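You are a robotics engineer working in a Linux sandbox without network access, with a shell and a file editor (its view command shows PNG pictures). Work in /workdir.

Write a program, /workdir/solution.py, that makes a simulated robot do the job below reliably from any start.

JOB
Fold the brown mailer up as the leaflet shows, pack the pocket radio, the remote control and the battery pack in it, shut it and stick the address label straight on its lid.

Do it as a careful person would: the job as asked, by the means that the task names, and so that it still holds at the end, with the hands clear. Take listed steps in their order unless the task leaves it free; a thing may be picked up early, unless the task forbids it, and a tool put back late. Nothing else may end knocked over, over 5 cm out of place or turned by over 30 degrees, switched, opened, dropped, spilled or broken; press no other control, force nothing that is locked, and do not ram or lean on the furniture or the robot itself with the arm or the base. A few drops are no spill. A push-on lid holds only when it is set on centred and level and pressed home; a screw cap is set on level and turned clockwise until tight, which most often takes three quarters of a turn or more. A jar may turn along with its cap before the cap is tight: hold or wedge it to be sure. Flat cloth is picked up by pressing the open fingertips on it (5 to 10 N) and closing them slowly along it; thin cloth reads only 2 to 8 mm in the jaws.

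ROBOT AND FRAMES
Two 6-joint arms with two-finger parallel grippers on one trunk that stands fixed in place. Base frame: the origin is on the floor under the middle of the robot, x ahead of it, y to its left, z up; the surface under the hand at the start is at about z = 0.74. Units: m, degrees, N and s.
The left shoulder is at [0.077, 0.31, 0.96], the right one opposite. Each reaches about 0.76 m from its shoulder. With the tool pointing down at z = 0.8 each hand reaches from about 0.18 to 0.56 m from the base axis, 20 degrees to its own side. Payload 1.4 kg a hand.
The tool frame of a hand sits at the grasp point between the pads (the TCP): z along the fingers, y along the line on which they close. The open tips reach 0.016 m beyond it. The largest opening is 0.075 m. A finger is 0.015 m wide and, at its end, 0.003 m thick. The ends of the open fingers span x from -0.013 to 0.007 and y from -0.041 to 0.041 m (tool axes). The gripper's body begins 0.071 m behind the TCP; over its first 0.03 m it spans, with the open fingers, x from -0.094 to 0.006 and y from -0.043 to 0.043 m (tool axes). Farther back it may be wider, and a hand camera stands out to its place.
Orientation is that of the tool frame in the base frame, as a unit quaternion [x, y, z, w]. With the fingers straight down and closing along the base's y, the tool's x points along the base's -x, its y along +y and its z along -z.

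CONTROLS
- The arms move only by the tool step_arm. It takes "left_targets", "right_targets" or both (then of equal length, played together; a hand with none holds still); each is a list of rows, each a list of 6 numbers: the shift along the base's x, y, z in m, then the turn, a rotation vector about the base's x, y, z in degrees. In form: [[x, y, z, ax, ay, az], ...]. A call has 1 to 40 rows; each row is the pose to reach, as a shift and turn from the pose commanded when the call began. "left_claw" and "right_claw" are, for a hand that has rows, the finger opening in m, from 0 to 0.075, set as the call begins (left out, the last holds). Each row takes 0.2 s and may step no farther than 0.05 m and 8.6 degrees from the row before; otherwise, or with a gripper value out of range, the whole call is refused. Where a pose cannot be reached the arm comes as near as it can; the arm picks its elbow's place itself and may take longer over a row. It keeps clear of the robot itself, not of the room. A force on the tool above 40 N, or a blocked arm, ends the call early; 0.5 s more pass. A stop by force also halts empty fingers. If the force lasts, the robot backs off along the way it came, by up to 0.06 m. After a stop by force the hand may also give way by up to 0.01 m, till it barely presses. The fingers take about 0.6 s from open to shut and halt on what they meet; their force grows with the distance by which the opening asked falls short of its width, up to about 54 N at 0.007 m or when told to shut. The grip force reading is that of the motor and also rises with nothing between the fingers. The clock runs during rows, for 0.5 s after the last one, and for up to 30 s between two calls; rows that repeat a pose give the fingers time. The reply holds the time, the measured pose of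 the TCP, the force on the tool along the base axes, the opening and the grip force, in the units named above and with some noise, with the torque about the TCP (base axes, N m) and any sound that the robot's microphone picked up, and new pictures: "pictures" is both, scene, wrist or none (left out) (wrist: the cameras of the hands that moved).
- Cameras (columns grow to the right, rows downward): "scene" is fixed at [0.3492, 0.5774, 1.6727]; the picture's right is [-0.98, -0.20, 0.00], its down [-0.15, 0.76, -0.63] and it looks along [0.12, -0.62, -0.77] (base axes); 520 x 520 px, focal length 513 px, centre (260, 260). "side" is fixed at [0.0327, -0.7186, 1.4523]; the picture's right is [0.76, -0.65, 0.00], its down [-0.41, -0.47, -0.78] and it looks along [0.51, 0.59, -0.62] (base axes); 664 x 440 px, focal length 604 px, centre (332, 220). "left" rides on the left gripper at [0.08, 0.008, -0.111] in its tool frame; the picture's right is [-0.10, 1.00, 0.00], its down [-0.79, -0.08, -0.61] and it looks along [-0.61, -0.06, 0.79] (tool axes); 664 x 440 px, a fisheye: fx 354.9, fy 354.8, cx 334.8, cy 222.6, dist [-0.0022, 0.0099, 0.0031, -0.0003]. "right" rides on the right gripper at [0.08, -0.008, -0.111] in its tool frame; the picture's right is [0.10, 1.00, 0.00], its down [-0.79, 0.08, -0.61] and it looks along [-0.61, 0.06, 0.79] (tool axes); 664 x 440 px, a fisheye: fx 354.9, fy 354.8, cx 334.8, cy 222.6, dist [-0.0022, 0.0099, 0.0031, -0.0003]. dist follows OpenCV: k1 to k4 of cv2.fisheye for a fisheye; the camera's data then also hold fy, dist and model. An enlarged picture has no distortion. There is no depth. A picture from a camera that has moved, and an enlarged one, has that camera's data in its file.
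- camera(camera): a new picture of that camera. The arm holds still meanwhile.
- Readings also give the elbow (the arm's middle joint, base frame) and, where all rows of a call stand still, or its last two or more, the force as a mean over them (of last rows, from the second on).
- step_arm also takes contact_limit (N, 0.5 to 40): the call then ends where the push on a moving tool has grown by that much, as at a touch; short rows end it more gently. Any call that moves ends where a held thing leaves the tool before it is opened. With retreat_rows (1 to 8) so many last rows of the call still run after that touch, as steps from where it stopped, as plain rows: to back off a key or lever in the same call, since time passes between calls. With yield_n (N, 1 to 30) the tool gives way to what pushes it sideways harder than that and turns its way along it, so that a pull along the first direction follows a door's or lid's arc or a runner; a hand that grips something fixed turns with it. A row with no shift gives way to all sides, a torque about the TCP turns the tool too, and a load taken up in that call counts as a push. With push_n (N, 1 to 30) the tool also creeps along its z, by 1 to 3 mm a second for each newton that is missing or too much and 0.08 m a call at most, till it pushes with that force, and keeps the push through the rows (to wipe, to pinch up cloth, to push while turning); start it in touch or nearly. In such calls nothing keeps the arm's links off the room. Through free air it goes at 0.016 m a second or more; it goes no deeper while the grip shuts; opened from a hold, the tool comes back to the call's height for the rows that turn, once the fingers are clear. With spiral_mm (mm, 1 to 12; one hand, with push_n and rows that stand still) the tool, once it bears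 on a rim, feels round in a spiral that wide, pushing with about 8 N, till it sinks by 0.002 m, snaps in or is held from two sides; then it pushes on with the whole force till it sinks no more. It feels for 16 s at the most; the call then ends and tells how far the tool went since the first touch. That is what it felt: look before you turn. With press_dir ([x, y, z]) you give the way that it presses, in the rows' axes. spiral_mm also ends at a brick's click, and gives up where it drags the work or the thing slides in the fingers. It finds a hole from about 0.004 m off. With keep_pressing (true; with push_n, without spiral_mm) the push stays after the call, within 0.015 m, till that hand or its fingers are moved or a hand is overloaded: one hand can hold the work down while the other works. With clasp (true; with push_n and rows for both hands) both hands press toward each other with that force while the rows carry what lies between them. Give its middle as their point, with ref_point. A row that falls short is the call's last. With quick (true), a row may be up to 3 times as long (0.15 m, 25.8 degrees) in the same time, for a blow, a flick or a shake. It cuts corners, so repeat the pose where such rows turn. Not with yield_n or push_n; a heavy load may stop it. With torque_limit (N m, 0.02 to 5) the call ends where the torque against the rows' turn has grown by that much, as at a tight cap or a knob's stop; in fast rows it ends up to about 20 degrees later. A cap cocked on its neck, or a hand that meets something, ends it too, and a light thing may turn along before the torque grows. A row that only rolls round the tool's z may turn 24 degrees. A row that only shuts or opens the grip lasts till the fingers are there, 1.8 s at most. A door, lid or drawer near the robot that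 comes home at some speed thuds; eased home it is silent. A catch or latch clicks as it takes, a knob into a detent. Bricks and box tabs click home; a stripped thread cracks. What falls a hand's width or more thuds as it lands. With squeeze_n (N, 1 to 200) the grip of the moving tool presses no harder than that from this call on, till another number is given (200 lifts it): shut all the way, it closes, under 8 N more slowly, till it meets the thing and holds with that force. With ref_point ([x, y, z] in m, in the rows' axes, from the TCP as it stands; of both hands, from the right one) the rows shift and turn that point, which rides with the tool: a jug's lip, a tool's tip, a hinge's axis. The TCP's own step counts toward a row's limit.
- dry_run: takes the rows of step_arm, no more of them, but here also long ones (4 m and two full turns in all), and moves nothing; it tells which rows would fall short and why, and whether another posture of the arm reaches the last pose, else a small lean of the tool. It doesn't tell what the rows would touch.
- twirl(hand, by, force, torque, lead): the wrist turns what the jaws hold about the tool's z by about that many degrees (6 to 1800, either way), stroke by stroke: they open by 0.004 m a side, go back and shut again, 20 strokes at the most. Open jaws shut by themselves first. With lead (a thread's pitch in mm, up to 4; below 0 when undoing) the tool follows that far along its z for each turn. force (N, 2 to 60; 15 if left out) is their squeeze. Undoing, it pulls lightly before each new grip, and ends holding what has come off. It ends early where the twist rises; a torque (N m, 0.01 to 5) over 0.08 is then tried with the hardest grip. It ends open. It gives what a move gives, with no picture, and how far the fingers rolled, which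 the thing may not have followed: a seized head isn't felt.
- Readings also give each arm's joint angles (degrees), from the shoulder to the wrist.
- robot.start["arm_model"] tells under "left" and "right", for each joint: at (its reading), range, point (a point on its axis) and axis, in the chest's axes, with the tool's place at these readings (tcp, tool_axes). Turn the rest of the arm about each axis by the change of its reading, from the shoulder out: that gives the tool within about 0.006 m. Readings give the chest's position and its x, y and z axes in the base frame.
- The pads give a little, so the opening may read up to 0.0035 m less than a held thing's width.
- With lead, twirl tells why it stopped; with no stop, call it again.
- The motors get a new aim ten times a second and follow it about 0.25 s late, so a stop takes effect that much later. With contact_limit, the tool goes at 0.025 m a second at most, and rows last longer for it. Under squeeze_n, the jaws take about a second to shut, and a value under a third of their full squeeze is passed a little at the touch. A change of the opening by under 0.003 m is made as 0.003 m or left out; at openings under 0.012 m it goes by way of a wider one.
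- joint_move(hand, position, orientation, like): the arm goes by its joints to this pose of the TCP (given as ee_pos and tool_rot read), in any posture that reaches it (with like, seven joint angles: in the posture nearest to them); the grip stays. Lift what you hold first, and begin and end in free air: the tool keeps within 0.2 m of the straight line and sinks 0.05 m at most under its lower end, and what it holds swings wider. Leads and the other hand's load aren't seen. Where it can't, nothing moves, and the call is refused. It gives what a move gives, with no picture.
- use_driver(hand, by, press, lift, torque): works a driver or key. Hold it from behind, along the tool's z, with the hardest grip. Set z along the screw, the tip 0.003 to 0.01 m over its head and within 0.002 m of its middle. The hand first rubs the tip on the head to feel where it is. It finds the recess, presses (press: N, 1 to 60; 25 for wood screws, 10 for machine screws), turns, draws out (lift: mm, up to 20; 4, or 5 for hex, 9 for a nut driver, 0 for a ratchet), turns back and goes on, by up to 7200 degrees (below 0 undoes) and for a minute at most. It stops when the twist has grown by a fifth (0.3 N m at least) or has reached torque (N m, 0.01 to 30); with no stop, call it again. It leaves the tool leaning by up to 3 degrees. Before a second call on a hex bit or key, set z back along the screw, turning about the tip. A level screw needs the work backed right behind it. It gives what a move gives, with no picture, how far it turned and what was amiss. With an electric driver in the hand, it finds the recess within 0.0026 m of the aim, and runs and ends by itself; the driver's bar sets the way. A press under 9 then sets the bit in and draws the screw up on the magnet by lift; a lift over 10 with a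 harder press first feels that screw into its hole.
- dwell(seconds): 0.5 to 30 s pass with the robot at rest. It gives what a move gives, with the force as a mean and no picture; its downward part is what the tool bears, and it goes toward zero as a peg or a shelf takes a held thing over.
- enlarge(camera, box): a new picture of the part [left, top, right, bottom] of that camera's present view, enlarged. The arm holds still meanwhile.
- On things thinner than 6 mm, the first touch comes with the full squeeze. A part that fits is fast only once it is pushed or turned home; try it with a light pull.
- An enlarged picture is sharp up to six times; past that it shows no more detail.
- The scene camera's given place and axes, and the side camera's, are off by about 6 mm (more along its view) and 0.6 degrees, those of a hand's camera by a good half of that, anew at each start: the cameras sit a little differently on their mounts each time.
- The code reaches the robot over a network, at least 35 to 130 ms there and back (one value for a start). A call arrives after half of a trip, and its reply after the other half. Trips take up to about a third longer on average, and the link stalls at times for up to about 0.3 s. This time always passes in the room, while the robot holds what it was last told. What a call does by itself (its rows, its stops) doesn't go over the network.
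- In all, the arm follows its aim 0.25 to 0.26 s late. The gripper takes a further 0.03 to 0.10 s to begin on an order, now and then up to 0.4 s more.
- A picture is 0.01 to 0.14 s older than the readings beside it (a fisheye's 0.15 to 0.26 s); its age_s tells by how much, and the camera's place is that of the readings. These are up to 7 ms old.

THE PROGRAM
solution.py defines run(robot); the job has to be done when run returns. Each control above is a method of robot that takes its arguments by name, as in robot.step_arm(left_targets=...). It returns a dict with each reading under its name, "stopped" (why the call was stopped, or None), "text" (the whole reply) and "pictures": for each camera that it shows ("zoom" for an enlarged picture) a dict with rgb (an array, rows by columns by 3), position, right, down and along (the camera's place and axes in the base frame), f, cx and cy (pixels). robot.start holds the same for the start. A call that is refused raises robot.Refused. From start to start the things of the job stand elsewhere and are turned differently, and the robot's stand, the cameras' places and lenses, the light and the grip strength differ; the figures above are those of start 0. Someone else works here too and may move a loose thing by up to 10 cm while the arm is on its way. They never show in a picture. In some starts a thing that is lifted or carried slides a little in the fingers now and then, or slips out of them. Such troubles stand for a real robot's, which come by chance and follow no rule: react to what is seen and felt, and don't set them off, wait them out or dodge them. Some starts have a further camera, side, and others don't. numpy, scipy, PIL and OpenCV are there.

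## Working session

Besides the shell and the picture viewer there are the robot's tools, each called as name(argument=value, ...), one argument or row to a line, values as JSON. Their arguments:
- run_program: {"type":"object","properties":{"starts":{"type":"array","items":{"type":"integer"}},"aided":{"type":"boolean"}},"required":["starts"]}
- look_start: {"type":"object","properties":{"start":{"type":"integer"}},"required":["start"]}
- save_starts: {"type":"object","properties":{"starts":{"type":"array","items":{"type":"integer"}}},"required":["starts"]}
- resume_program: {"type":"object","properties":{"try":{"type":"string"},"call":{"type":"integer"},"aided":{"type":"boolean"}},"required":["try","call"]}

Start 0 reads:
time_s: 0.0
left_ee_pos: [0.2726, 0.4531, 0.9566]
left_tool_rot: [-0.003, 1.0, 0.005, -0.002]
left_ft_force: [1.0, 0.2, 0.0]
left_wrist_torque: [-0.01, 0.0, 0.02]
left_opening: 0.075
left_gripper_force: 0.1
left_joint angles: [-30.5, 5.9, 0.0, 103.7, 70.2, 90.6, -30.2]
left_elbow: [0.1009, 0.3241, 1.2231]
right_ee_pos: [0.2929, -0.1612, 1.0171]
right_tool_rot: [0.001, 1.0, 0.004, 0.002]
right_ft_force: [-0.5, 0.0, -0.3]
right_wrist_torque: [0.01, -0.01, 0.0]
right_opening: 0.075
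right_gripper_force: 0.0
right_joint angles: [26.4, 8.4, 0.0, 87.1, 84.1, 89.6, 26.5]
right_elbow: [0.1119, -0.2739, 1.2209]
chest position: [0.0002, 0.0001, 0.9601]
chest axes: [[1.0, 0.0, 0.0], [0.0, 1.0, 0.0], [0.0, 0.0, 1.0]]
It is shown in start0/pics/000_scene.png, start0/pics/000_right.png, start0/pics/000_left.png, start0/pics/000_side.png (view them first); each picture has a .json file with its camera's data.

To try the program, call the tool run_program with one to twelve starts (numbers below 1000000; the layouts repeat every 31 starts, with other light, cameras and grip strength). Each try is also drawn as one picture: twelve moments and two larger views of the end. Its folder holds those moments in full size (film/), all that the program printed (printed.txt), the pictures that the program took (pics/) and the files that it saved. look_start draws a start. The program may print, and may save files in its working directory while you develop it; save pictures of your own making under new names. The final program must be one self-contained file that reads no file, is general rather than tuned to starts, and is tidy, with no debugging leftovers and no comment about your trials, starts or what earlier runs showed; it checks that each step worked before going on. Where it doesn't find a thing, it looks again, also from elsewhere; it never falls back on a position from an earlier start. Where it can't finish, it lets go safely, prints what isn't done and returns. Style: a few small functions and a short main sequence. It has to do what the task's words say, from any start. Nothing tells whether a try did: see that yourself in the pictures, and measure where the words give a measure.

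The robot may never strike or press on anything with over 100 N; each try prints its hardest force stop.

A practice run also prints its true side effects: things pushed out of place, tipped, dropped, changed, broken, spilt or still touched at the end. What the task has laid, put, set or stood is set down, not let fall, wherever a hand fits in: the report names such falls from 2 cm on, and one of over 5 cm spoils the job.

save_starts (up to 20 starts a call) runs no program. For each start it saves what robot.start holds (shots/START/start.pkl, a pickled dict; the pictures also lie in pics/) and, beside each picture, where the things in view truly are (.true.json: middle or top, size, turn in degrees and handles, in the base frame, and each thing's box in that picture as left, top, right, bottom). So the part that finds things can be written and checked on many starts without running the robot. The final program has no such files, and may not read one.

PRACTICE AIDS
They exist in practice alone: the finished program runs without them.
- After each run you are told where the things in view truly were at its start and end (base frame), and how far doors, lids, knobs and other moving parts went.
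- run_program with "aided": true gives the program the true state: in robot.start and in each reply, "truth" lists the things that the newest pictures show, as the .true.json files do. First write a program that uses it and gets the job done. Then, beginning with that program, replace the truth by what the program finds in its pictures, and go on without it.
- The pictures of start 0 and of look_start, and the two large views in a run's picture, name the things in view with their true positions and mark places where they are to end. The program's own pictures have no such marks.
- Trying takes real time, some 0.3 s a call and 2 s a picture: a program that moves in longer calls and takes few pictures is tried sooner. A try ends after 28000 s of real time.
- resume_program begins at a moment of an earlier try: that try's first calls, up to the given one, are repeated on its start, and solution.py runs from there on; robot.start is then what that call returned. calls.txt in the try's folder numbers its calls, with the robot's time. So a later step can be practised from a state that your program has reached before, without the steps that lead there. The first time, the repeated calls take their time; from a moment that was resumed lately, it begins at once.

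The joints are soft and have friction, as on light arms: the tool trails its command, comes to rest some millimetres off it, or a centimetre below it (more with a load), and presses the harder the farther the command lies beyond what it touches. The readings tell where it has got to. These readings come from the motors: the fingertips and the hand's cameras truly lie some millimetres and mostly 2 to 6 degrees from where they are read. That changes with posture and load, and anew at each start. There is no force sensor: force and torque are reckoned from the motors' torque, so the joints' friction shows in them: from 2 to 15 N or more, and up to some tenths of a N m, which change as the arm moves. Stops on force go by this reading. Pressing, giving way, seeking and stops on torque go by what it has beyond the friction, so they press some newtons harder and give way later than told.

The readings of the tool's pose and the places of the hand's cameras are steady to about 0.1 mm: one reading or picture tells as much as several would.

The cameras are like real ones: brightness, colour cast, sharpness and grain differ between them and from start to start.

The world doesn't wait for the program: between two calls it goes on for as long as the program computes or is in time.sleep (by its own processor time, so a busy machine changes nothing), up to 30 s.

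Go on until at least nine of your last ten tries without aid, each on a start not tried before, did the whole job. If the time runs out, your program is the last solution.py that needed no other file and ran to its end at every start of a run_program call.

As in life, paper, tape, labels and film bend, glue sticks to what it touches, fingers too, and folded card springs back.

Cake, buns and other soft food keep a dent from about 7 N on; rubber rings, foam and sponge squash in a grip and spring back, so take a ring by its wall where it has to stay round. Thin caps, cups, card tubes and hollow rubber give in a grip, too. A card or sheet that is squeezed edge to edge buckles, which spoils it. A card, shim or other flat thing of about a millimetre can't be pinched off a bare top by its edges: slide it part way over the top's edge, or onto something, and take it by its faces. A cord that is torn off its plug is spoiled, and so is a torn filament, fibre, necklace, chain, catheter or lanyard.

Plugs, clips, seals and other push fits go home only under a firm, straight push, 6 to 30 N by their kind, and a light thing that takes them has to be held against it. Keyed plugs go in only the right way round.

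```bash
cd /workdir; ls -laR . | head -50; cat start0/pics/*.json; nproc; free -g; python3 -c "import cv2, numpy, scipy; print(cv2.__version__, numpy.__version__, scipy.__version__)"
```

```text
.:
total 16
drwxr-xr-x  4 agent agent 4096 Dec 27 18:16 .
drwxr-xr-x 22 root  root  4096 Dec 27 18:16 ..
drwxr-xr-x  2 agent agent 4096 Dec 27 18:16 pics
drwxr-xr-x  3 agent agent 4096 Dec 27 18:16 start0

./pics:
total 8
drwxr-xr-x 2 agent agent 4096 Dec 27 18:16 .
drwxr-xr-x 4 agent agent 4096 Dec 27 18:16 ..

./start0:
total 12
drwxr-xr-x 3 agent agent 4096 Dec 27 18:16 .
drwxr-xr-x 4 agent agent 4096 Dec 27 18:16 ..
drwxr-xr-x 2 agent agent 4096 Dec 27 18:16 pics

./start0/pics:
total 1752
drwxr-xr-x 2 agent agent   4096 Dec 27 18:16 .
drwxr-xr-x 3 agent agent   4096 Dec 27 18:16 ..
-rw-r--r-- 1 agent agent    276 Jan  1  1970 000_left.json
-rw-r--r-- 1 agent agent 448811 Jan  1  1970 000_left.png
-rw-r--r-- 1 agent agent    275 Jan  1  1970 000_right.json
-rw-r--r-- 1 agent agent 453695 Jan  1  1970 000_right.png
-rw-r--r-- 1 agent agent    198 Jan  1  1970 000_scene.json
-rw-r--r-- 1 agent agent 438473 Jan  1  1970 000_scene.png
-rw-r--r-- 1 agent agent    199 Jan  1  1970 000_side.json
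-rw-r--r-- 1 agent agent 420668 Jan  1  1970 000_side.png
{"position": [0.1933, 0.4595, 1.0679], "right": [0.0926, 0.9956, 0.0116], "down": [0.7884, -0.0803, 0.6099], "along": [0.6082, -0.0474, -0.7924], "f": 354.9, "cx": 334.8, "cy": 222.6, "fy": 354.8, "dist": [-0.0022, 0.0099, 0.0031, -0.0003], "model": "fisheye", "age_s": 0.208}{"position": [0.2119, -0.1692, 1.1254], "right": [-0.0952, 0.9954, 0.0099], "down": [0.7843, 0.0689, 0.6165], "along": [0.6131, 0.0665, -0.7872], "f": 354.9, "cx": 334.8, "cy": 222.6, "fy": 354.8, "dist": [-0.0022, 0.0099, 0.0031, -0.0003], "model": "fisheye", "age_s": 0.17}{"position": [0.3492, 0.5774, 1.6727], "right": [-0.9806, -0.1959, 0.0], "down": [-0.1517, 0.7591, -0.6331], "along": [0.124, -0.6208, -0.7741], "f": 512.9, "cx": 260.0, "cy": 260.0, "age_s": 0.061}{"position": [0.0327, -0.7186, 1.4523], "right": [0.7576, -0.6527, 0.0], "down": [-0.4071, -0.4726, -0.7816], "along": [0.5102, 0.5921, -0.6238], "f": 604.4, "cx": 332.0, "cy": 220.0, "age_s": 0.102}2
               total        used        free      shared  buff/cache   available
Mem:               3           0           3           0           0           3
Swap:              0           0           0
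4.12.0 2.3.5 1.16.1
```

View /workdir/start0/pics/000_scene.png

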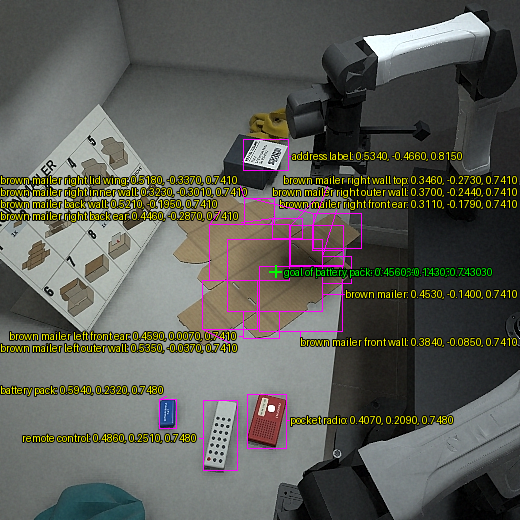

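View /workdir/start0/pics/000_side.png

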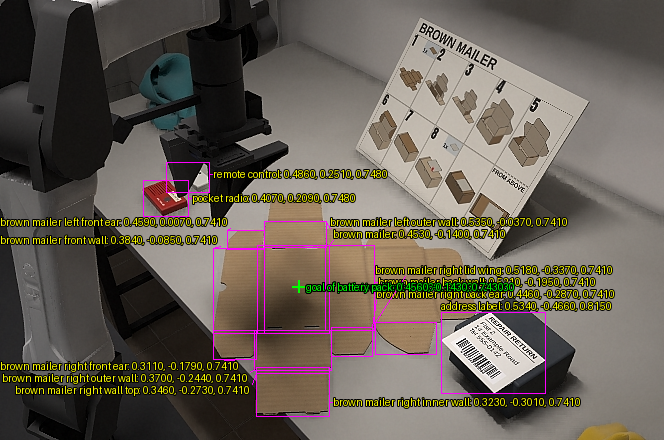

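View /workdir/start0/pics/000_left.png

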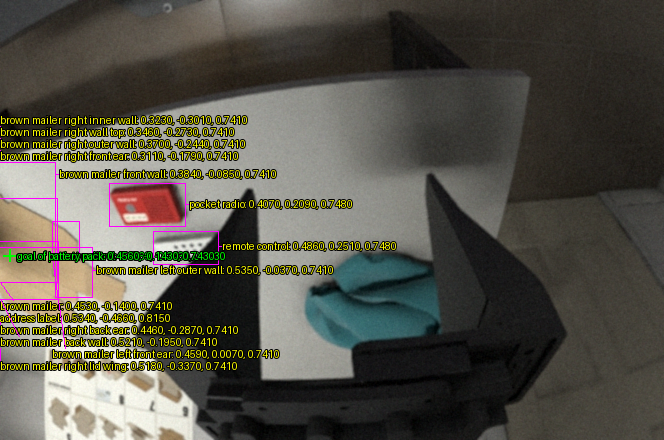

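View /workdir/start0/pics/000_right.png

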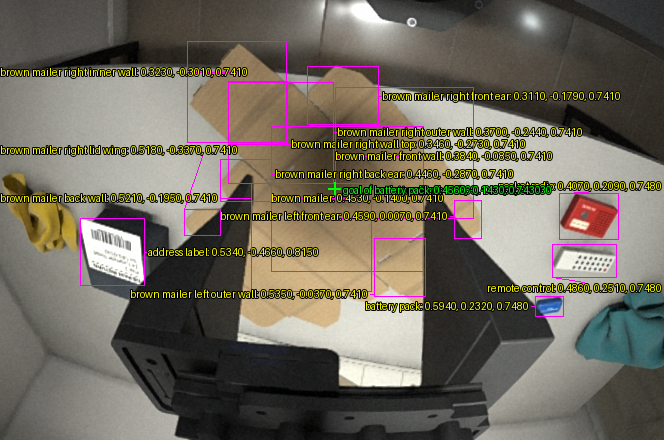

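save_starts(
  starts=[0,1,2,3,4,5,6,7,8,9,10,11,12,13,14,15],
)

```text
shots/0: start.pkl, pics/000_scene.true.json, pics/000_right.true.json, pics/000_left.true.json, pics/000_side.true.json
shots/1: start.pkl, pics/000_scene.true.json, pics/000_right.true.json, pics/000_left.true.json, pics/000_side.true.json
shots/2: start.pkl, pics/000_scene.true.json, pics/000_right.true.json, pics/000_left.true.json, pics/000_side.true.json
shots/3: start.pkl, pics/000_scene.true.json, pics/000_right.true.json, pics/000_left.true.json, pics/000_side.true.json
shots/4: start.pkl, pics/000_scene.true.json, pics/000_right.true.json, pics/000_left.true.json, pics/000_side.true.json
shots/5: start.pkl, pics/000_scene.true.json, pics/000_right.true.json, pics/000_left.true.json, pics/000_side.true.json
shots/6: start.pkl, pics/000_scene.true.json, pics/000_right.true.json, pics/000_left.true.json, pics/000_side.true.json
shots/7: start.pkl, pics/000_scene.true.json, pics/000_right.true.json, pics/000_left.true.json, pics/000_side.true.json
shots/8: start.pkl, pics/000_scene.true.json, pics/000_right.true.json, pics/000_left.true.json, pics/000_side.true.json
shots/9: start.pkl, pics/000_scene.true.json, pics/000_right.true.json, pics/000_left.true.json, pics/000_side.true.json
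shots/10: start.pkl, pics/000_scene.true.json, pics/000_right.true.json, pics/000_left.true.json, pics/000_side.true.json
shots/11: start.pkl, pics/000_scene.true.json, pics/000_right.true.json, pics/000_left.true.json, pics/000_side.true.json
shots/12: start.pkl, pics/000_scene.true.json, pics/000_right.true.json, pics/000_left.true.json, pics/000_side.true.json
shots/13: start.pkl, pics/000_scene.true.json, pics/000_right.true.json, pics/000_left.true.json, pics/000_side.true.json
shots/14: start.pkl, pics/000_scene.true.json, pics/000_right.true.json, pics/000_left.true.json, pics/000_side.true.json
shots/15: start.pkl, pics/000_scene.true.json, pics/000_right.true.json, pics/000_left.true.json, pics/000_side.true.json
```

```bash
cd /workdir; ls shots/0 shots/0/pics; python3 -c "
import json,pickle
d=json.load(open('shots/0/pics/000_side.true.json'))
print(type(d))
for t in (d if isinstance(d,list) else d.items()): print(t)
s=pickle.load(open('shots/0/start.pkl','rb'))
for k,v in s.items():
    if k!='pictures': print(k, v)
for k,v in s['pictures'].items(): print(k,[x for x in v])
"; ls shots/*/pics/*side.png
```

```text
shots/0:
pics
start.pkl

shots/0/pics:
000_left.json
000_left.png
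000_left.true.json
000_right.json
000_right.png
000_right.true.json
000_scene.json
000_scene.png
000_scene.true.json
000_side.json
000_side.png
000_side.true.json
<class 'dict'>
('time_s', 0.0)
('things', [{'name': 'brown mailer', 'centre': [0.453, -0.14, 0.741], 'size': [0.196, 0.108, 0.003], 'yaw': -129.0, 'tilt': 0, 'foot_top_z': [0.74, 0.743], 'box': [257, 245, 329, 333]}, {'name': 'pocket radio', 'centre': [0.407, 0.209, 0.748], 'size': [0.09, 0.054, 0.016], 'yaw': -94.0, 'tilt': 0, 'foot_top_z': [0.74, 0.756], 'box': [143, 180, 188, 216]}, {'name': 'brown mailer inside', 'top': [0.456, -0.143, 0.743], 'size': [0.152, 0.081], 'yaw': -129.0}, {'name': 'remote control', 'centre': [0.486, 0.251, 0.748], 'size': [0.124, 0.038, 0.016], 'yaw': -89.0, 'tilt': 0, 'foot_top_z': [0.74, 0.755], 'box': [166, 162, 209, 192]}, {'name': 'battery pack', 'centre': [0.594, 0.232, 0.748], 'size': [0.052, 0.03, 0.016], 'yaw': -75.0, 'tilt': 0, 'foot_top_z': [0.74, 0.755]}, {'name': 'address label', 'centre': [0.534, -0.466, 0.815], 'size': [0.1, 0.091, 0.0], 'yaw': -98.0, 'tilt': 0, 'foot_top_z': [0.814, 0.816], 'box': [441, 312, 545, 393]}, {'name': 'brown mailer right front ear', 'centre': [0.311, -0.179, 0.741], 'handles': [[0.302, -0.195, 0.741]], 'moves': 'turns', 'axis': [-0.78, 0.63, 0.0], 'pivot': [0.324, -0.159, 0.741], 'now': -0.0, 'shut_open': [90.0, 0.0], 'box': [213, 330, 256, 359]}, {'name': 'brown mailer right outer wall', 'centre': [0.37, -0.244, 0.741], 'moves': 'turns', 'axis': [-0.78, 0.63, 0.0], 'pivot': [0.391, -0.217, 0.741], 'now': -0.0, 'shut_open': [90.0, 0.0], 'box': [254, 330, 331, 370]}, {'name': 'brown mailer right wall top', 'centre': [0.346, -0.273, 0.741], 'moves': 'turns', 'axis': [-0.78, 0.63, 0.0], 'pivot': [0.348, -0.27, 0.741], 'now': -0.0, 'shut_open':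 [90.0, 0.0], 'box': [256, 367, 329, 373]}, {'name': 'brown mailer front wall', 'centre': [0.384, -0.085, 0.741], 'moves': 'turns', 'axis': [0.63, 0.78, 0.0], 'pivot': [0.41, -0.107, 0.741], 'now': 0.0, 'shut_open': [90.0, 0.0], 'box': [213, 248, 264, 333]}, {'name': 'brown mailer right inner wall', 'centre': [0.323, -0.301, 0.741], 'handles': [[0.307, -0.322, 0.741]], 'moves': 'turns', 'axis': [-0.78, 0.63, 0.0], 'pivot': [0.344, -0.275, 0.741], 'now': 0.0, 'shut_open': [90.0, 0.0], 'box': [256, 370, 329, 416]}, {'name': 'brown mailer right back ear', 'centre': [0.446, -0.287, 0.741], 'handles': [[0.431, -0.299, 0.741]], 'moves': 'turns', 'axis': [-0.78, 0.63, 0.0], 'pivot': [0.462, -0.27, 0.741], 'now': 0.0, 'shut_open': [90.0, 0.0], 'box': [331, 327, 372, 356]}, {'name': 'brown mailer back wall', 'centre': [0.521, -0.195, 0.741], 'moves': 'turns', 'axis': [-0.63, -0.78, 0.0], 'pivot': [0.495, -0.174, 0.741], 'now': -0.0, 'shut_open': [90.0, 0.0], 'box': [325, 245, 374, 330]}, {'name': 'brown mailer left front ear', 'centre': [0.459, 0.007, 0.741], 'handles': [[0.474, 0.018, 0.741]], 'moves': 'turns', 'axis': [0.78, -0.63, 0.0], 'pivot': [0.443, -0.011, 0.741], 'now': -0.0, 'shut_open': [90.0, 0.0], 'box': [227, 230, 264, 249]}, {'name': 'brown mailer left outer wall', 'centre': [0.535, -0.037, 0.741], 'moves': 'turns', 'axis': [0.78, -0.63, 0.0], 'pivot': [0.514, -0.064, 0.741], 'now': -0.0, 'shut_open': [90.0, 0.0], 'box': [264, 221, 326, 247]}, {'name': 'brown mailer right lid wing', 'centre': [0.518, -0.337, 0.741], 'handles': [[0.51, -0.363, 0.741]], 'moves': 'turns', 'axis': [-0.78, 0.63, 0.0], 'pivot': [0.533, -0.316, 0.741], 'now': 0.0, 'shut_open': [90.0, 0.0], 'box': [375, 322, 436, 354]}])
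stopped None
text time_s: 0.0
left_ee_pos: [0.2726, 0.4531, 0.9566]
left_tool_rot: [-0.003, 1.0, 0.005, -0.002]
left_ft_force: [1.0, 0.2, 0.0]
left_wrist_torque: [-0.01, 0.0, 0.02]
left_opening: 0.075
left_gripper_force: 0.1
left_joint angles: [-30.5, 5.9, 0.0, 103.7, 70.2, 90.6, -30.2]
left_elbow: [0.1009, 0.3241, 1.2231]
right_ee_pos: [0.2929, -0.1612, 1.0171]
right_tool_rot: [0.001, 1.0, 0.004, 0.002]
right_ft_force: [-0.5, 0.0, -0.3]
right_wrist_torque: [0.01, -0.01, 0.0]
right_opening: 0.075
right_gripper_force: 0.0
right_joint angles: [26.4, 8.4, 0.0, 87.1, 84.1, 89.6, 26.5]
right_elbow: [0.1119, -0.2739, 1.2209]
chest position: [0.0002, 0.0001, 0.9601]
chest axes: [[1.0, 0.0, 0.0], [0.0, 1.0, 0.0], [0.0, 0.0, 1.0]]
time_s 0.0
left_ee_pos [0.2726, 0.4531, 0.9566]
left_tool_rot [-0.003, 1.0, 0.005, -0.002]
left_ft_force [1.0, 0.2, 0.0]
left_wrist_torque [-0.01, 0.0, 0.02]
left_opening 0.075
left_gripper_force 0.1
left_joint angles [-30.5, 5.9, 0.0, 103.7, 70.2, 90.6, -30.2]
left_elbow [0.1009, 0.3241, 1.2231]
right_ee_pos [0.2929, -0.1612, 1.0171]
right_tool_rot [0.001, 1.0, 0.004, 0.002]
right_ft_force [-0.5, 0.0, -0.3]
right_wrist_torque [0.01, -0.01, 0.0]
right_opening 0.075
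right_gripper_force 0.0
right_joint angles [26.4, 8.4, 0.0, 87.1, 84.1, 89.6, 26.5]
right_elbow [0.1119, -0.2739, 1.2209]
chest position [0.0002, 0.0001, 0.9601]
chest axes [[1.0, 0.0, 0.0], [0.0, 1.0, 0.0], [0.0, 0.0, 1.0]]
arm_model {'left': {'at': [-30.5, 5.93, 0.0, 103.74, 70.17, 90.61, -30.19], 'range': [[-148.0, 173.0], [-88.0, 118.0], [0.0, 0.0], [2.0, 175.0], [-88.0, 88.0], [2.0, 178.0], [-118.0, 118.0]], 'point': [[0.06, 0.3, -0.0409], [0.0772, 0.3101, 0.0], [0.0772, 0.3101, 0.0], [0.1007, 0.324, 0.2626], [0.3169, 0.4513, 0.2366], [0.3511, 0.4715, 0.1627], [0.317, 0.4518, 0.1273]], 'axis': [[0.0, 0.0, -1.0], [-0.5076, 0.8616, 0.0], [0.0, 0.0, 0.0], [-0.5076, 0.8616, 0.0], [-0.5076, 0.8616, 0.0], [0.8616, 0.5076, 0.0028], [0.0029, -0.0106, 0.9999]], 'slides': [False, False, False, False, False, False, False], 'tcp': [0.2726, 0.453, -0.0035], 'tool_axes': [[-1.0, -0.0055, 0.0029], [-0.0054, 0.9999, 0.0106], [-0.0029, 0.0106, -0.9999]]}, 'right': {'at': [26.39, 8.36, 0.0, 87.11, 84.11, 89.6, 26.51], 'range': [[-148.0, 173.0], [-88.0, 118.0], [0.0, 0.0], [2.0, 175.0], [-88.0, 88.0], [2.0, 178.0], [-118.0, 118.0]], 'point': [[0.06, -0.3, -0.0409], [0.0779, -0.2911, 0.0], [0.0779, -0.2911, 0.0], [0.1123, -0.274, 0.2612], [0.3359, -0.1631, 0.2976], [0.3718, -0.1453, 0.2238], [0.3365, -0.1625, 0.1883]], 'axis': [[0.0, 0.0, 1.0], [-0.4445, 0.8958, 0.0], [0.0, 0.0, 0.0], [-0.4445, 0.8958, 0.0], [-0.4445, 0.8958, 0.0], [-0.8958, -0.4445, -0.0072], [0.0034, 0.0094, -1.0]], 'slides': [False, False, False, False, False, False, False], 'tcp': [0.2929, -0.1612, 0.0571], 'tool_axes': [[-1.0, 0.0021, -0.0033], [0.0021, 1.0, 0.0094], [0.0034, 0.0094, -1.0]]}}
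scene ['position', 'right', 'down', 'along', 'f', 'cx', 'cy', 'age_s', 'rgb']
right ['position', 'right', 'down', 'along', 'f', 'cx', 'cy', 'fy', 'dist', 'model', 'age_s', 'rgb']
left ['position', 'right', 'down', 'along', 'f', 'cx', 'cy', 'fy', 'dist', 'model', 'age_s', 'rgb']
side ['position', 'right', 'down', 'along', 'f', 'cx', 'cy', 'age_s', 'rgb']
shots/0/pics/000_side.png
shots/1/pics/000_side.png
shots/10/pics/000_side.png
shots/11/pics/000_side.png
shots/12/pics/000_side.png
shots/13/pics/000_side.png
shots/14/pics/000_side.png
shots/15/pics/000_side.png
shots/2/pics/000_side.png
shots/3/pics/000_side.png
shots/4/pics/000_side.png
shots/5/pics/000_side.png
shots/6/pics/000_side.png
shots/7/pics/000_side.png
shots/8/pics/000_side.png
shots/9/pics/000_side.png
```

save_starts(
  starts=[16,17,18,19,20,21,22,23,24,25,26,27,28,29,30,31,32,62,100,1000],
)

```text
shots/16: start.pkl, pics/000_scene.true.json, pics/000_right.true.json, pics/000_left.true.json, pics/000_side.true.json
shots/17: start.pkl, pics/000_scene.true.json, pics/000_right.true.json, pics/000_left.true.json, pics/000_side.true.json
shots/18: start.pkl, pics/000_scene.true.json, pics/000_right.true.json, pics/000_left.true.json, pics/000_side.true.json
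shots/19: start.pkl, pics/000_scene.true.json, pics/000_right.true.json, pics/000_left.true.json, pics/000_side.true.json
shots/20: start.pkl, pics/000_scene.true.json, pics/000_right.true.json, pics/000_left.true.json, pics/000_side.true.json
shots/21: start.pkl, pics/000_scene.true.json, pics/000_right.true.json, pics/000_left.true.json, pics/000_side.true.json
shots/22: start.pkl, pics/000_scene.true.json, pics/000_right.true.json, pics/000_left.true.json, pics/000_side.true.json
shots/23: start.pkl, pics/000_scene.true.json, pics/000_right.true.json, pics/000_left.true.json, pics/000_side.true.json
shots/24: start.pkl, pics/000_scene.true.json, pics/000_right.true.json, pics/000_left.true.json, pics/000_side.true.json
shots/25: start.pkl, pics/000_scene.true.json, pics/000_right.true.json, pics/000_left.true.json, pics/000_side.true.json
shots/26: start.pkl, pics/000_scene.true.json, pics/000_right.true.json, pics/000_left.true.json, pics/000_side.true.json
shots/27: start.pkl, pics/000_scene.true.json, pics/000_right.true.json, pics/000_left.true.json, pics/000_side.true.json
shots/28: start.pkl, pics/000_scene.true.json, pics/000_right.true.json, pics/000_left.true.json, pics/000_side.true.json
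shots/29: start.pkl, pics/000_scene.true.json, pics/000_right.true.json, pics/000_left.true.json, pics/000_side.true.json
shots/30: start.pkl, pics/000_scene.true.json, pics/000_right.true.json, pics/000_left.true.json, pics/000_side.true.json
shots/31: start.pkl, pics/000_scene.true.json, pics/000_right.true.json, pics/000_left.true.json, pics/000_side.true.json
shots/32: start.pkl, pics/000_scene.true.json, pics/000_right.true.json, pics/000_left.true.json, pics/000_side.true.json
shots/62: start.pkl, pics/000_scene.true.json, pics/000_right.true.json, pics/000_left.true.json, pics/000_side.true.json
shots/100: start.pkl, pics/000_scene.true.json, pics/000_right.true.json, pics/000_left.true.json, pics/000_side.true.json
shots/1000: start.pkl, pics/000_scene.true.json, pics/000_right.true.json, pics/000_left.true.json, pics/000_side.true.json
```

```bash
cd /workdir; cat > solution.py <<'E'
import numpy as np
from PIL import Image
def run(robot):
    s=robot.start
    for n,(cam,box) in enumerate([('side',[350,10,600,260]),('side',[370,30,480,140]),('side',[350,90,470,210]),('side',[440,60,570,190]),('side',[420,130,550,260]),('side',[200,190,470,430]),('scene',[160,170,380,370]),('side',[430,290,580,440])]):
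        r=robot.enlarge(camera=cam,box=box)
        z=r['pictures']['zoom']
        print({k:v for k,v in z.items() if k!='rgb'}, z['rgb'].shape, r['time_s'] if 'time_s' in r else None)
    print(r['text'])
    print([k for k in r])
    print(dir(robot))
E
```

```text
(no output)
```

run_program(
  starts=[0],
  aided=true,
)

```text
start 0: the program ran to its end; ended at 1 s after 8 calls; force stops 0; side effects: none; picture: runs/003_start0/film.png
truly, at the start (base frame, m): brown mailer middle [0.453, -0.14, 0.741], turned -129.0 degrees; pocket radio middle [0.407, 0.209, 0.748], turned -94.0 degrees; brown mailer inside top [0.456, -0.143, 0.743], turned -129.0 degrees; remote control middle [0.486, 0.251, 0.748], turned -89.0 degrees; battery pack middle [0.594, 0.232, 0.748], turned -75.0 degrees; address label middle [0.534, -0.466, 0.815], turned -98.0 degrees; brown mailer right front ear middle [0.311, -0.179, 0.741], turned to -0.0 degrees (shut 90.0, open 0.0); brown mailer right outer wall middle [0.37, -0.244, 0.741], turned to -0.0 degrees (shut 90.0, open 0.0); brown mailer right wall top middle [0.346, -0.273, 0.741], turned to -0.0 degrees (shut 90.0, open 0.0); brown mailer front wall middle [0.384, -0.085, 0.741], turned to 0.0 degrees (shut 90.0, open 0.0); brown mailer right inner wall middle [0.323, -0.301, 0.741], turned to 0.0 degrees (shut 90.0, open 0.0); brown mailer right back ear middle [0.446, -0.287, 0.741], turned to 0.0 degrees (shut 90.0, open 0.0); brown mailer back wall middle [0.521, -0.195, 0.741], turned to -0.0 degrees (shut 90.0, open 0.0); brown mailer left front ear middle [0.459, 0.007, 0.741], turned to -0.0 degrees (shut 90.0, open 0.0); brown mailer left outer wall middle [0.535, -0.037, 0.741],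 turned to -0.0 degrees (shut 90.0, open 0.0); brown mailer right lid wing middle [0.518, -0.337, 0.741], turned to 0.0 degrees (shut 90.0, open 0.0)
truly, at the end (base frame, m): brown mailer middle [0.453, -0.14, 0.741], turned -129.0 degrees; pocket radio middle [0.407, 0.209, 0.748], turned -94.0 degrees; brown mailer inside top [0.456, -0.143, 0.743], turned -129.0 degrees; remote control middle [0.486, 0.251, 0.748], turned -89.0 degrees; battery pack middle [0.594, 0.232, 0.748], turned -75.0 degrees; address label middle [0.534, -0.466, 0.815], turned -98.0 degrees; brown mailer right front ear middle [0.311, -0.179, 0.741], turned to -0.0 degrees (shut 90.0, open 0.0); brown mailer right outer wall middle [0.37, -0.244, 0.741], turned to -0.0 degrees (shut 90.0, open 0.0); brown mailer right wall top middle [0.346, -0.273, 0.741], turned to -0.0 degrees (shut 90.0, open 0.0); brown mailer front wall middle [0.384, -0.085, 0.741], turned to 0.0 degrees (shut 90.0, open 0.0); brown mailer right inner wall middle [0.323, -0.301, 0.741], turned to 0.0 degrees (shut 90.0, open 0.0); brown mailer right back ear middle [0.446, -0.287, 0.741], turned to 0.0 degrees (shut 90.0, open 0.0); brown mailer back wall middle [0.521, -0.195, 0.741], turned to -0.0 degrees (shut 90.0, open 0.0); brown mailer left front ear middle [0.459, 0.007, 0.741], turned to -0.0 degrees (shut 90.0, open 0.0); brown mailer left outer wall middle [0.535, -0.037, 0.741], turned to -0.0 degrees (shut 90.0, open 0.0); brown mailer right lid wing middle [0.518, -0.337, 0.741], turned to 0.0 degrees (shut 90.0, open 0.0)
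truly, parts that move: brown mailer right front ear turns from 90 (shut) to 0 (open) degrees: -0 at the start, -0 to -0 on the way, -0 at the end; brown mailer right outer wall turns from 90 (shut) to 0 (open) degrees: -0 at the start, -0 to -0 on the way, -0 at the end; brown mailer right wall top turns from 90 (shut) to 0 (open) degrees: -0 at the start, -0 to -0 on the way, -0 at the end; brown mailer front wall turns from 90 (shut) to 0 (open) degrees: 0 at the start, 0 to 0 on the way, 0 at the end; brown mailer right inner wall turns from 90 (shut) to 0 (open) degrees: 0 at the start, 0 to 0 on the way, 0 at the end; brown mailer right back ear turns from 90 (shut) to 0 (open) degrees: 0 at the start, 0 to 0 on the way, 0 at the end; brown mailer back wall turns from 90 (shut) to 0 (open) degrees: -0 at the start, -0 to -0 on the way, -0 at the end; brown mailer left front ear turns from 90 (shut) to 0 (open) degrees: -0 at the start, -0 to -0 on the way, -0 at the end
array([ 0.5102,  0.5921, -0.6238]), 'f': 1063.8, 'cx': 80.3, 'cy': 369.6, 'age_s': 0.096} (440, 664, 3) None
{'position': array([ 0.0327, -0.7186,  1.4523]), 'right': array([ 0.7576, -0.6527,  0.    ]), 'down': array([-0.4071, -0.4726, -0.7816]), 'along': array([ 0.5102,  0.5921, -0.6238]), 'f': 2417.8, 'cx': -40.0, 'cy': 760.0, 'age_s': 0.089} (440, 664, 3) None
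{'position': array([ 0.0327, -0.7186,  1.4523]), 'right': array([ 0.7576, -0.6527,  0.    ]), 'down': array([-0.4071, -0.4726, -0.7816]), 'along': array([ 0.5102,  0.5921, -0.6238]), 'f': 2216.3, 'cx': 46.0, 'cy': 476.7, 'age_s': 0.093} (440, 664, 3) None
{'position': array([ 0.0327, -0.7186,  1.4523]), 'right': array([ 0.7576, -0.6527,  0.    ]), 'down': array([-0.4071, -0.4726, -0.7816]), 'along': array([ 0.5102,  0.5921, -0.6238]), 'f': 2045.8, 'cx': -253.5, 'cy': 541.5, 'age_s': 0.086} (440, 664, 3) None
{'position': array([ 0.0327, -0.7186,  1.4523]), 'right': array([ 0.7576, -0.6527,  0.    ]), 'down': array([-0.4071, -0.4726, -0.7816]), 'along': array([ 0.5102,  0.5921, -0.6238]), 'f': 2045.8, 'cx': -185.8, 'cy': 304.6, 'age_s': 0.069} (440, 664, 3) None
{'position': array([ 0.0327, -0.7186,  1.4523]), 'right': array([ 0.7576, -0.6527,  0.    ]), 'down': array([-0.4071, -0.4726, -0.7816]), 'along': array([ 0.5102,  0.5921, -0.6238]), 'f': 1108.1, 'cx': 326.5, 'cy': 55.0, 'age_s': 0.073} (440, 664, 3) None
{'position': array([0.3492, 0.5774, 1.6727]), 'right': array([-0.9806, -0.1959,  0.    ]), 'down': array([-0.1517,  0.7591, -0.6331]), 'along': array([ 0.124 , -0.6208, -0.7741]), 'f': 1212.3, 'cx': 236.4, 'cy': 236.4, 'age_s': 0.092} (520, 520, 3) None
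{'position': array([ 0.0327, -0.7186,  1.4523]), 'right': array([ 0.7576, -0.6527,  0.    ]), 'down': array([-0.4071, -0.4726, -0.7816]), 'along': array([ 0.5102,  0.5921, -0.6238]), 'f': 1773.0, 'cx': -175.5, 'cy': -205.3, 'age_s': 0.059} (440, 664, 3) None
2.93 times; it has an f, cx and cy of its own
['stopped', 'text', '2.93 times; it has an f, cx and cy of its own', 'truth', 'pictures']
['Refused', '__class__', '__delattr__', '__dict__', '__dir__', '__doc__', '__eq__', '__firstlineno__', '__format__', '__ge__', '__getattr__', '__getattribute__', '__getstate__', '__gt__', '__hash__', '__init__', '__init_subclass__', '__le__', '__lt__', '__module__', '__ne__', '__new__', '__reduce__', '__reduce_ex__', '__repr__', '__setattr__', '__sizeof__', '__static_attributes__', '__str__', '__subclasshook__', '__weakref__', '_answer', '_n', 'start']
```

```bash
cd /workdir; ls runs/003_start0 runs/003_start0/*; cat runs/003_start0/calls.txt; ls shots/*/pics/*side.png | wc -l
```

```text
runs/003_start0/calls.txt
runs/003_start0/film.png
runs/003_start0/printed.txt
runs/003_start0/solution.py

runs/003_start0:
calls.txt
film
film.png
pics
printed.txt
solution.py

runs/003_start0/film:
00_0s.png
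01_0s.png
02_0s.png
03_0s.png
04_0s.png
05_0s.png
06_1s.png
07_1s.png
08_1s.png
09_1s.png
10_1s.png
11_1s.png

runs/003_start0/pics:
000_left.json
000_left.png
000_right.json
000_right.png
000_scene.json
000_scene.png
000_side.json
000_side.png
001_zoom.json
001_zoom.png
002_zoom.json
002_zoom.png
003_zoom.json
003_zoom.png
004_zoom.json
004_zoom.png
005_zoom.json
005_zoom.png
006_zoom.json
006_zoom.png
007_zoom.json
007_zoom.png
008_zoom.json
008_zoom.png
1 0.1 s enlarge
2 0.1 s enlarge
3 0.2 s enlarge
4 0.2 s enlarge
5 0.3 s enlarge
6 0.4 s enlarge
7 0.4 s enlarge
8 0.5 s enlarge
36
```

```bash
cd /workdir; mkdir -p v; cat > mont.py <<'E'
import sys
from PIL import Image, ImageDraw
def mont(files,out,cols=2,scale=1.0,crop=None,label=True):
    ims=[Image.open(f).convert('RGB') for f in files]
    if crop: ims=[i.crop(crop) for i in ims]
    ims=[i.resize((int(i.width*scale),int(i.height*scale)),Image.LANCZOS) for i in ims]
    w=max(i.width for i in ims);h=max(i.height for i in ims)
    rows=(len(ims)+cols-1)//cols
    M=Image.new('RGB',(w*cols,h*rows))
    for k,i in enumerate(ims):
        if label:
            d=ImageDraw.Draw(i); t='/'.join(files[k].split('/')[-3:]).replace('/pics','').replace('.png',''); d.rectangle([0,0,6*len(t),11],fill=(0,0,0)); d.text((1,0),t,fill=(255,255,0))
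        M.paste(i,((k%cols)*w,(k//cols)*h))
    M.save(out)
if __name__=='__main__':
    out=sys.argv[1];cols=int(sys.argv[2]);scale=float(sys.argv[3])
    mont(sys.argv[4:],out,cols,scale)
E
python3 mont.py v/a.png 2 1 runs/003_start0/pics/00[2345]_zoom.png; python3 mont.py v/b.png 2 1 runs/003_start0/pics/00[1678]_zoom.png
```

```text
(no output)
```

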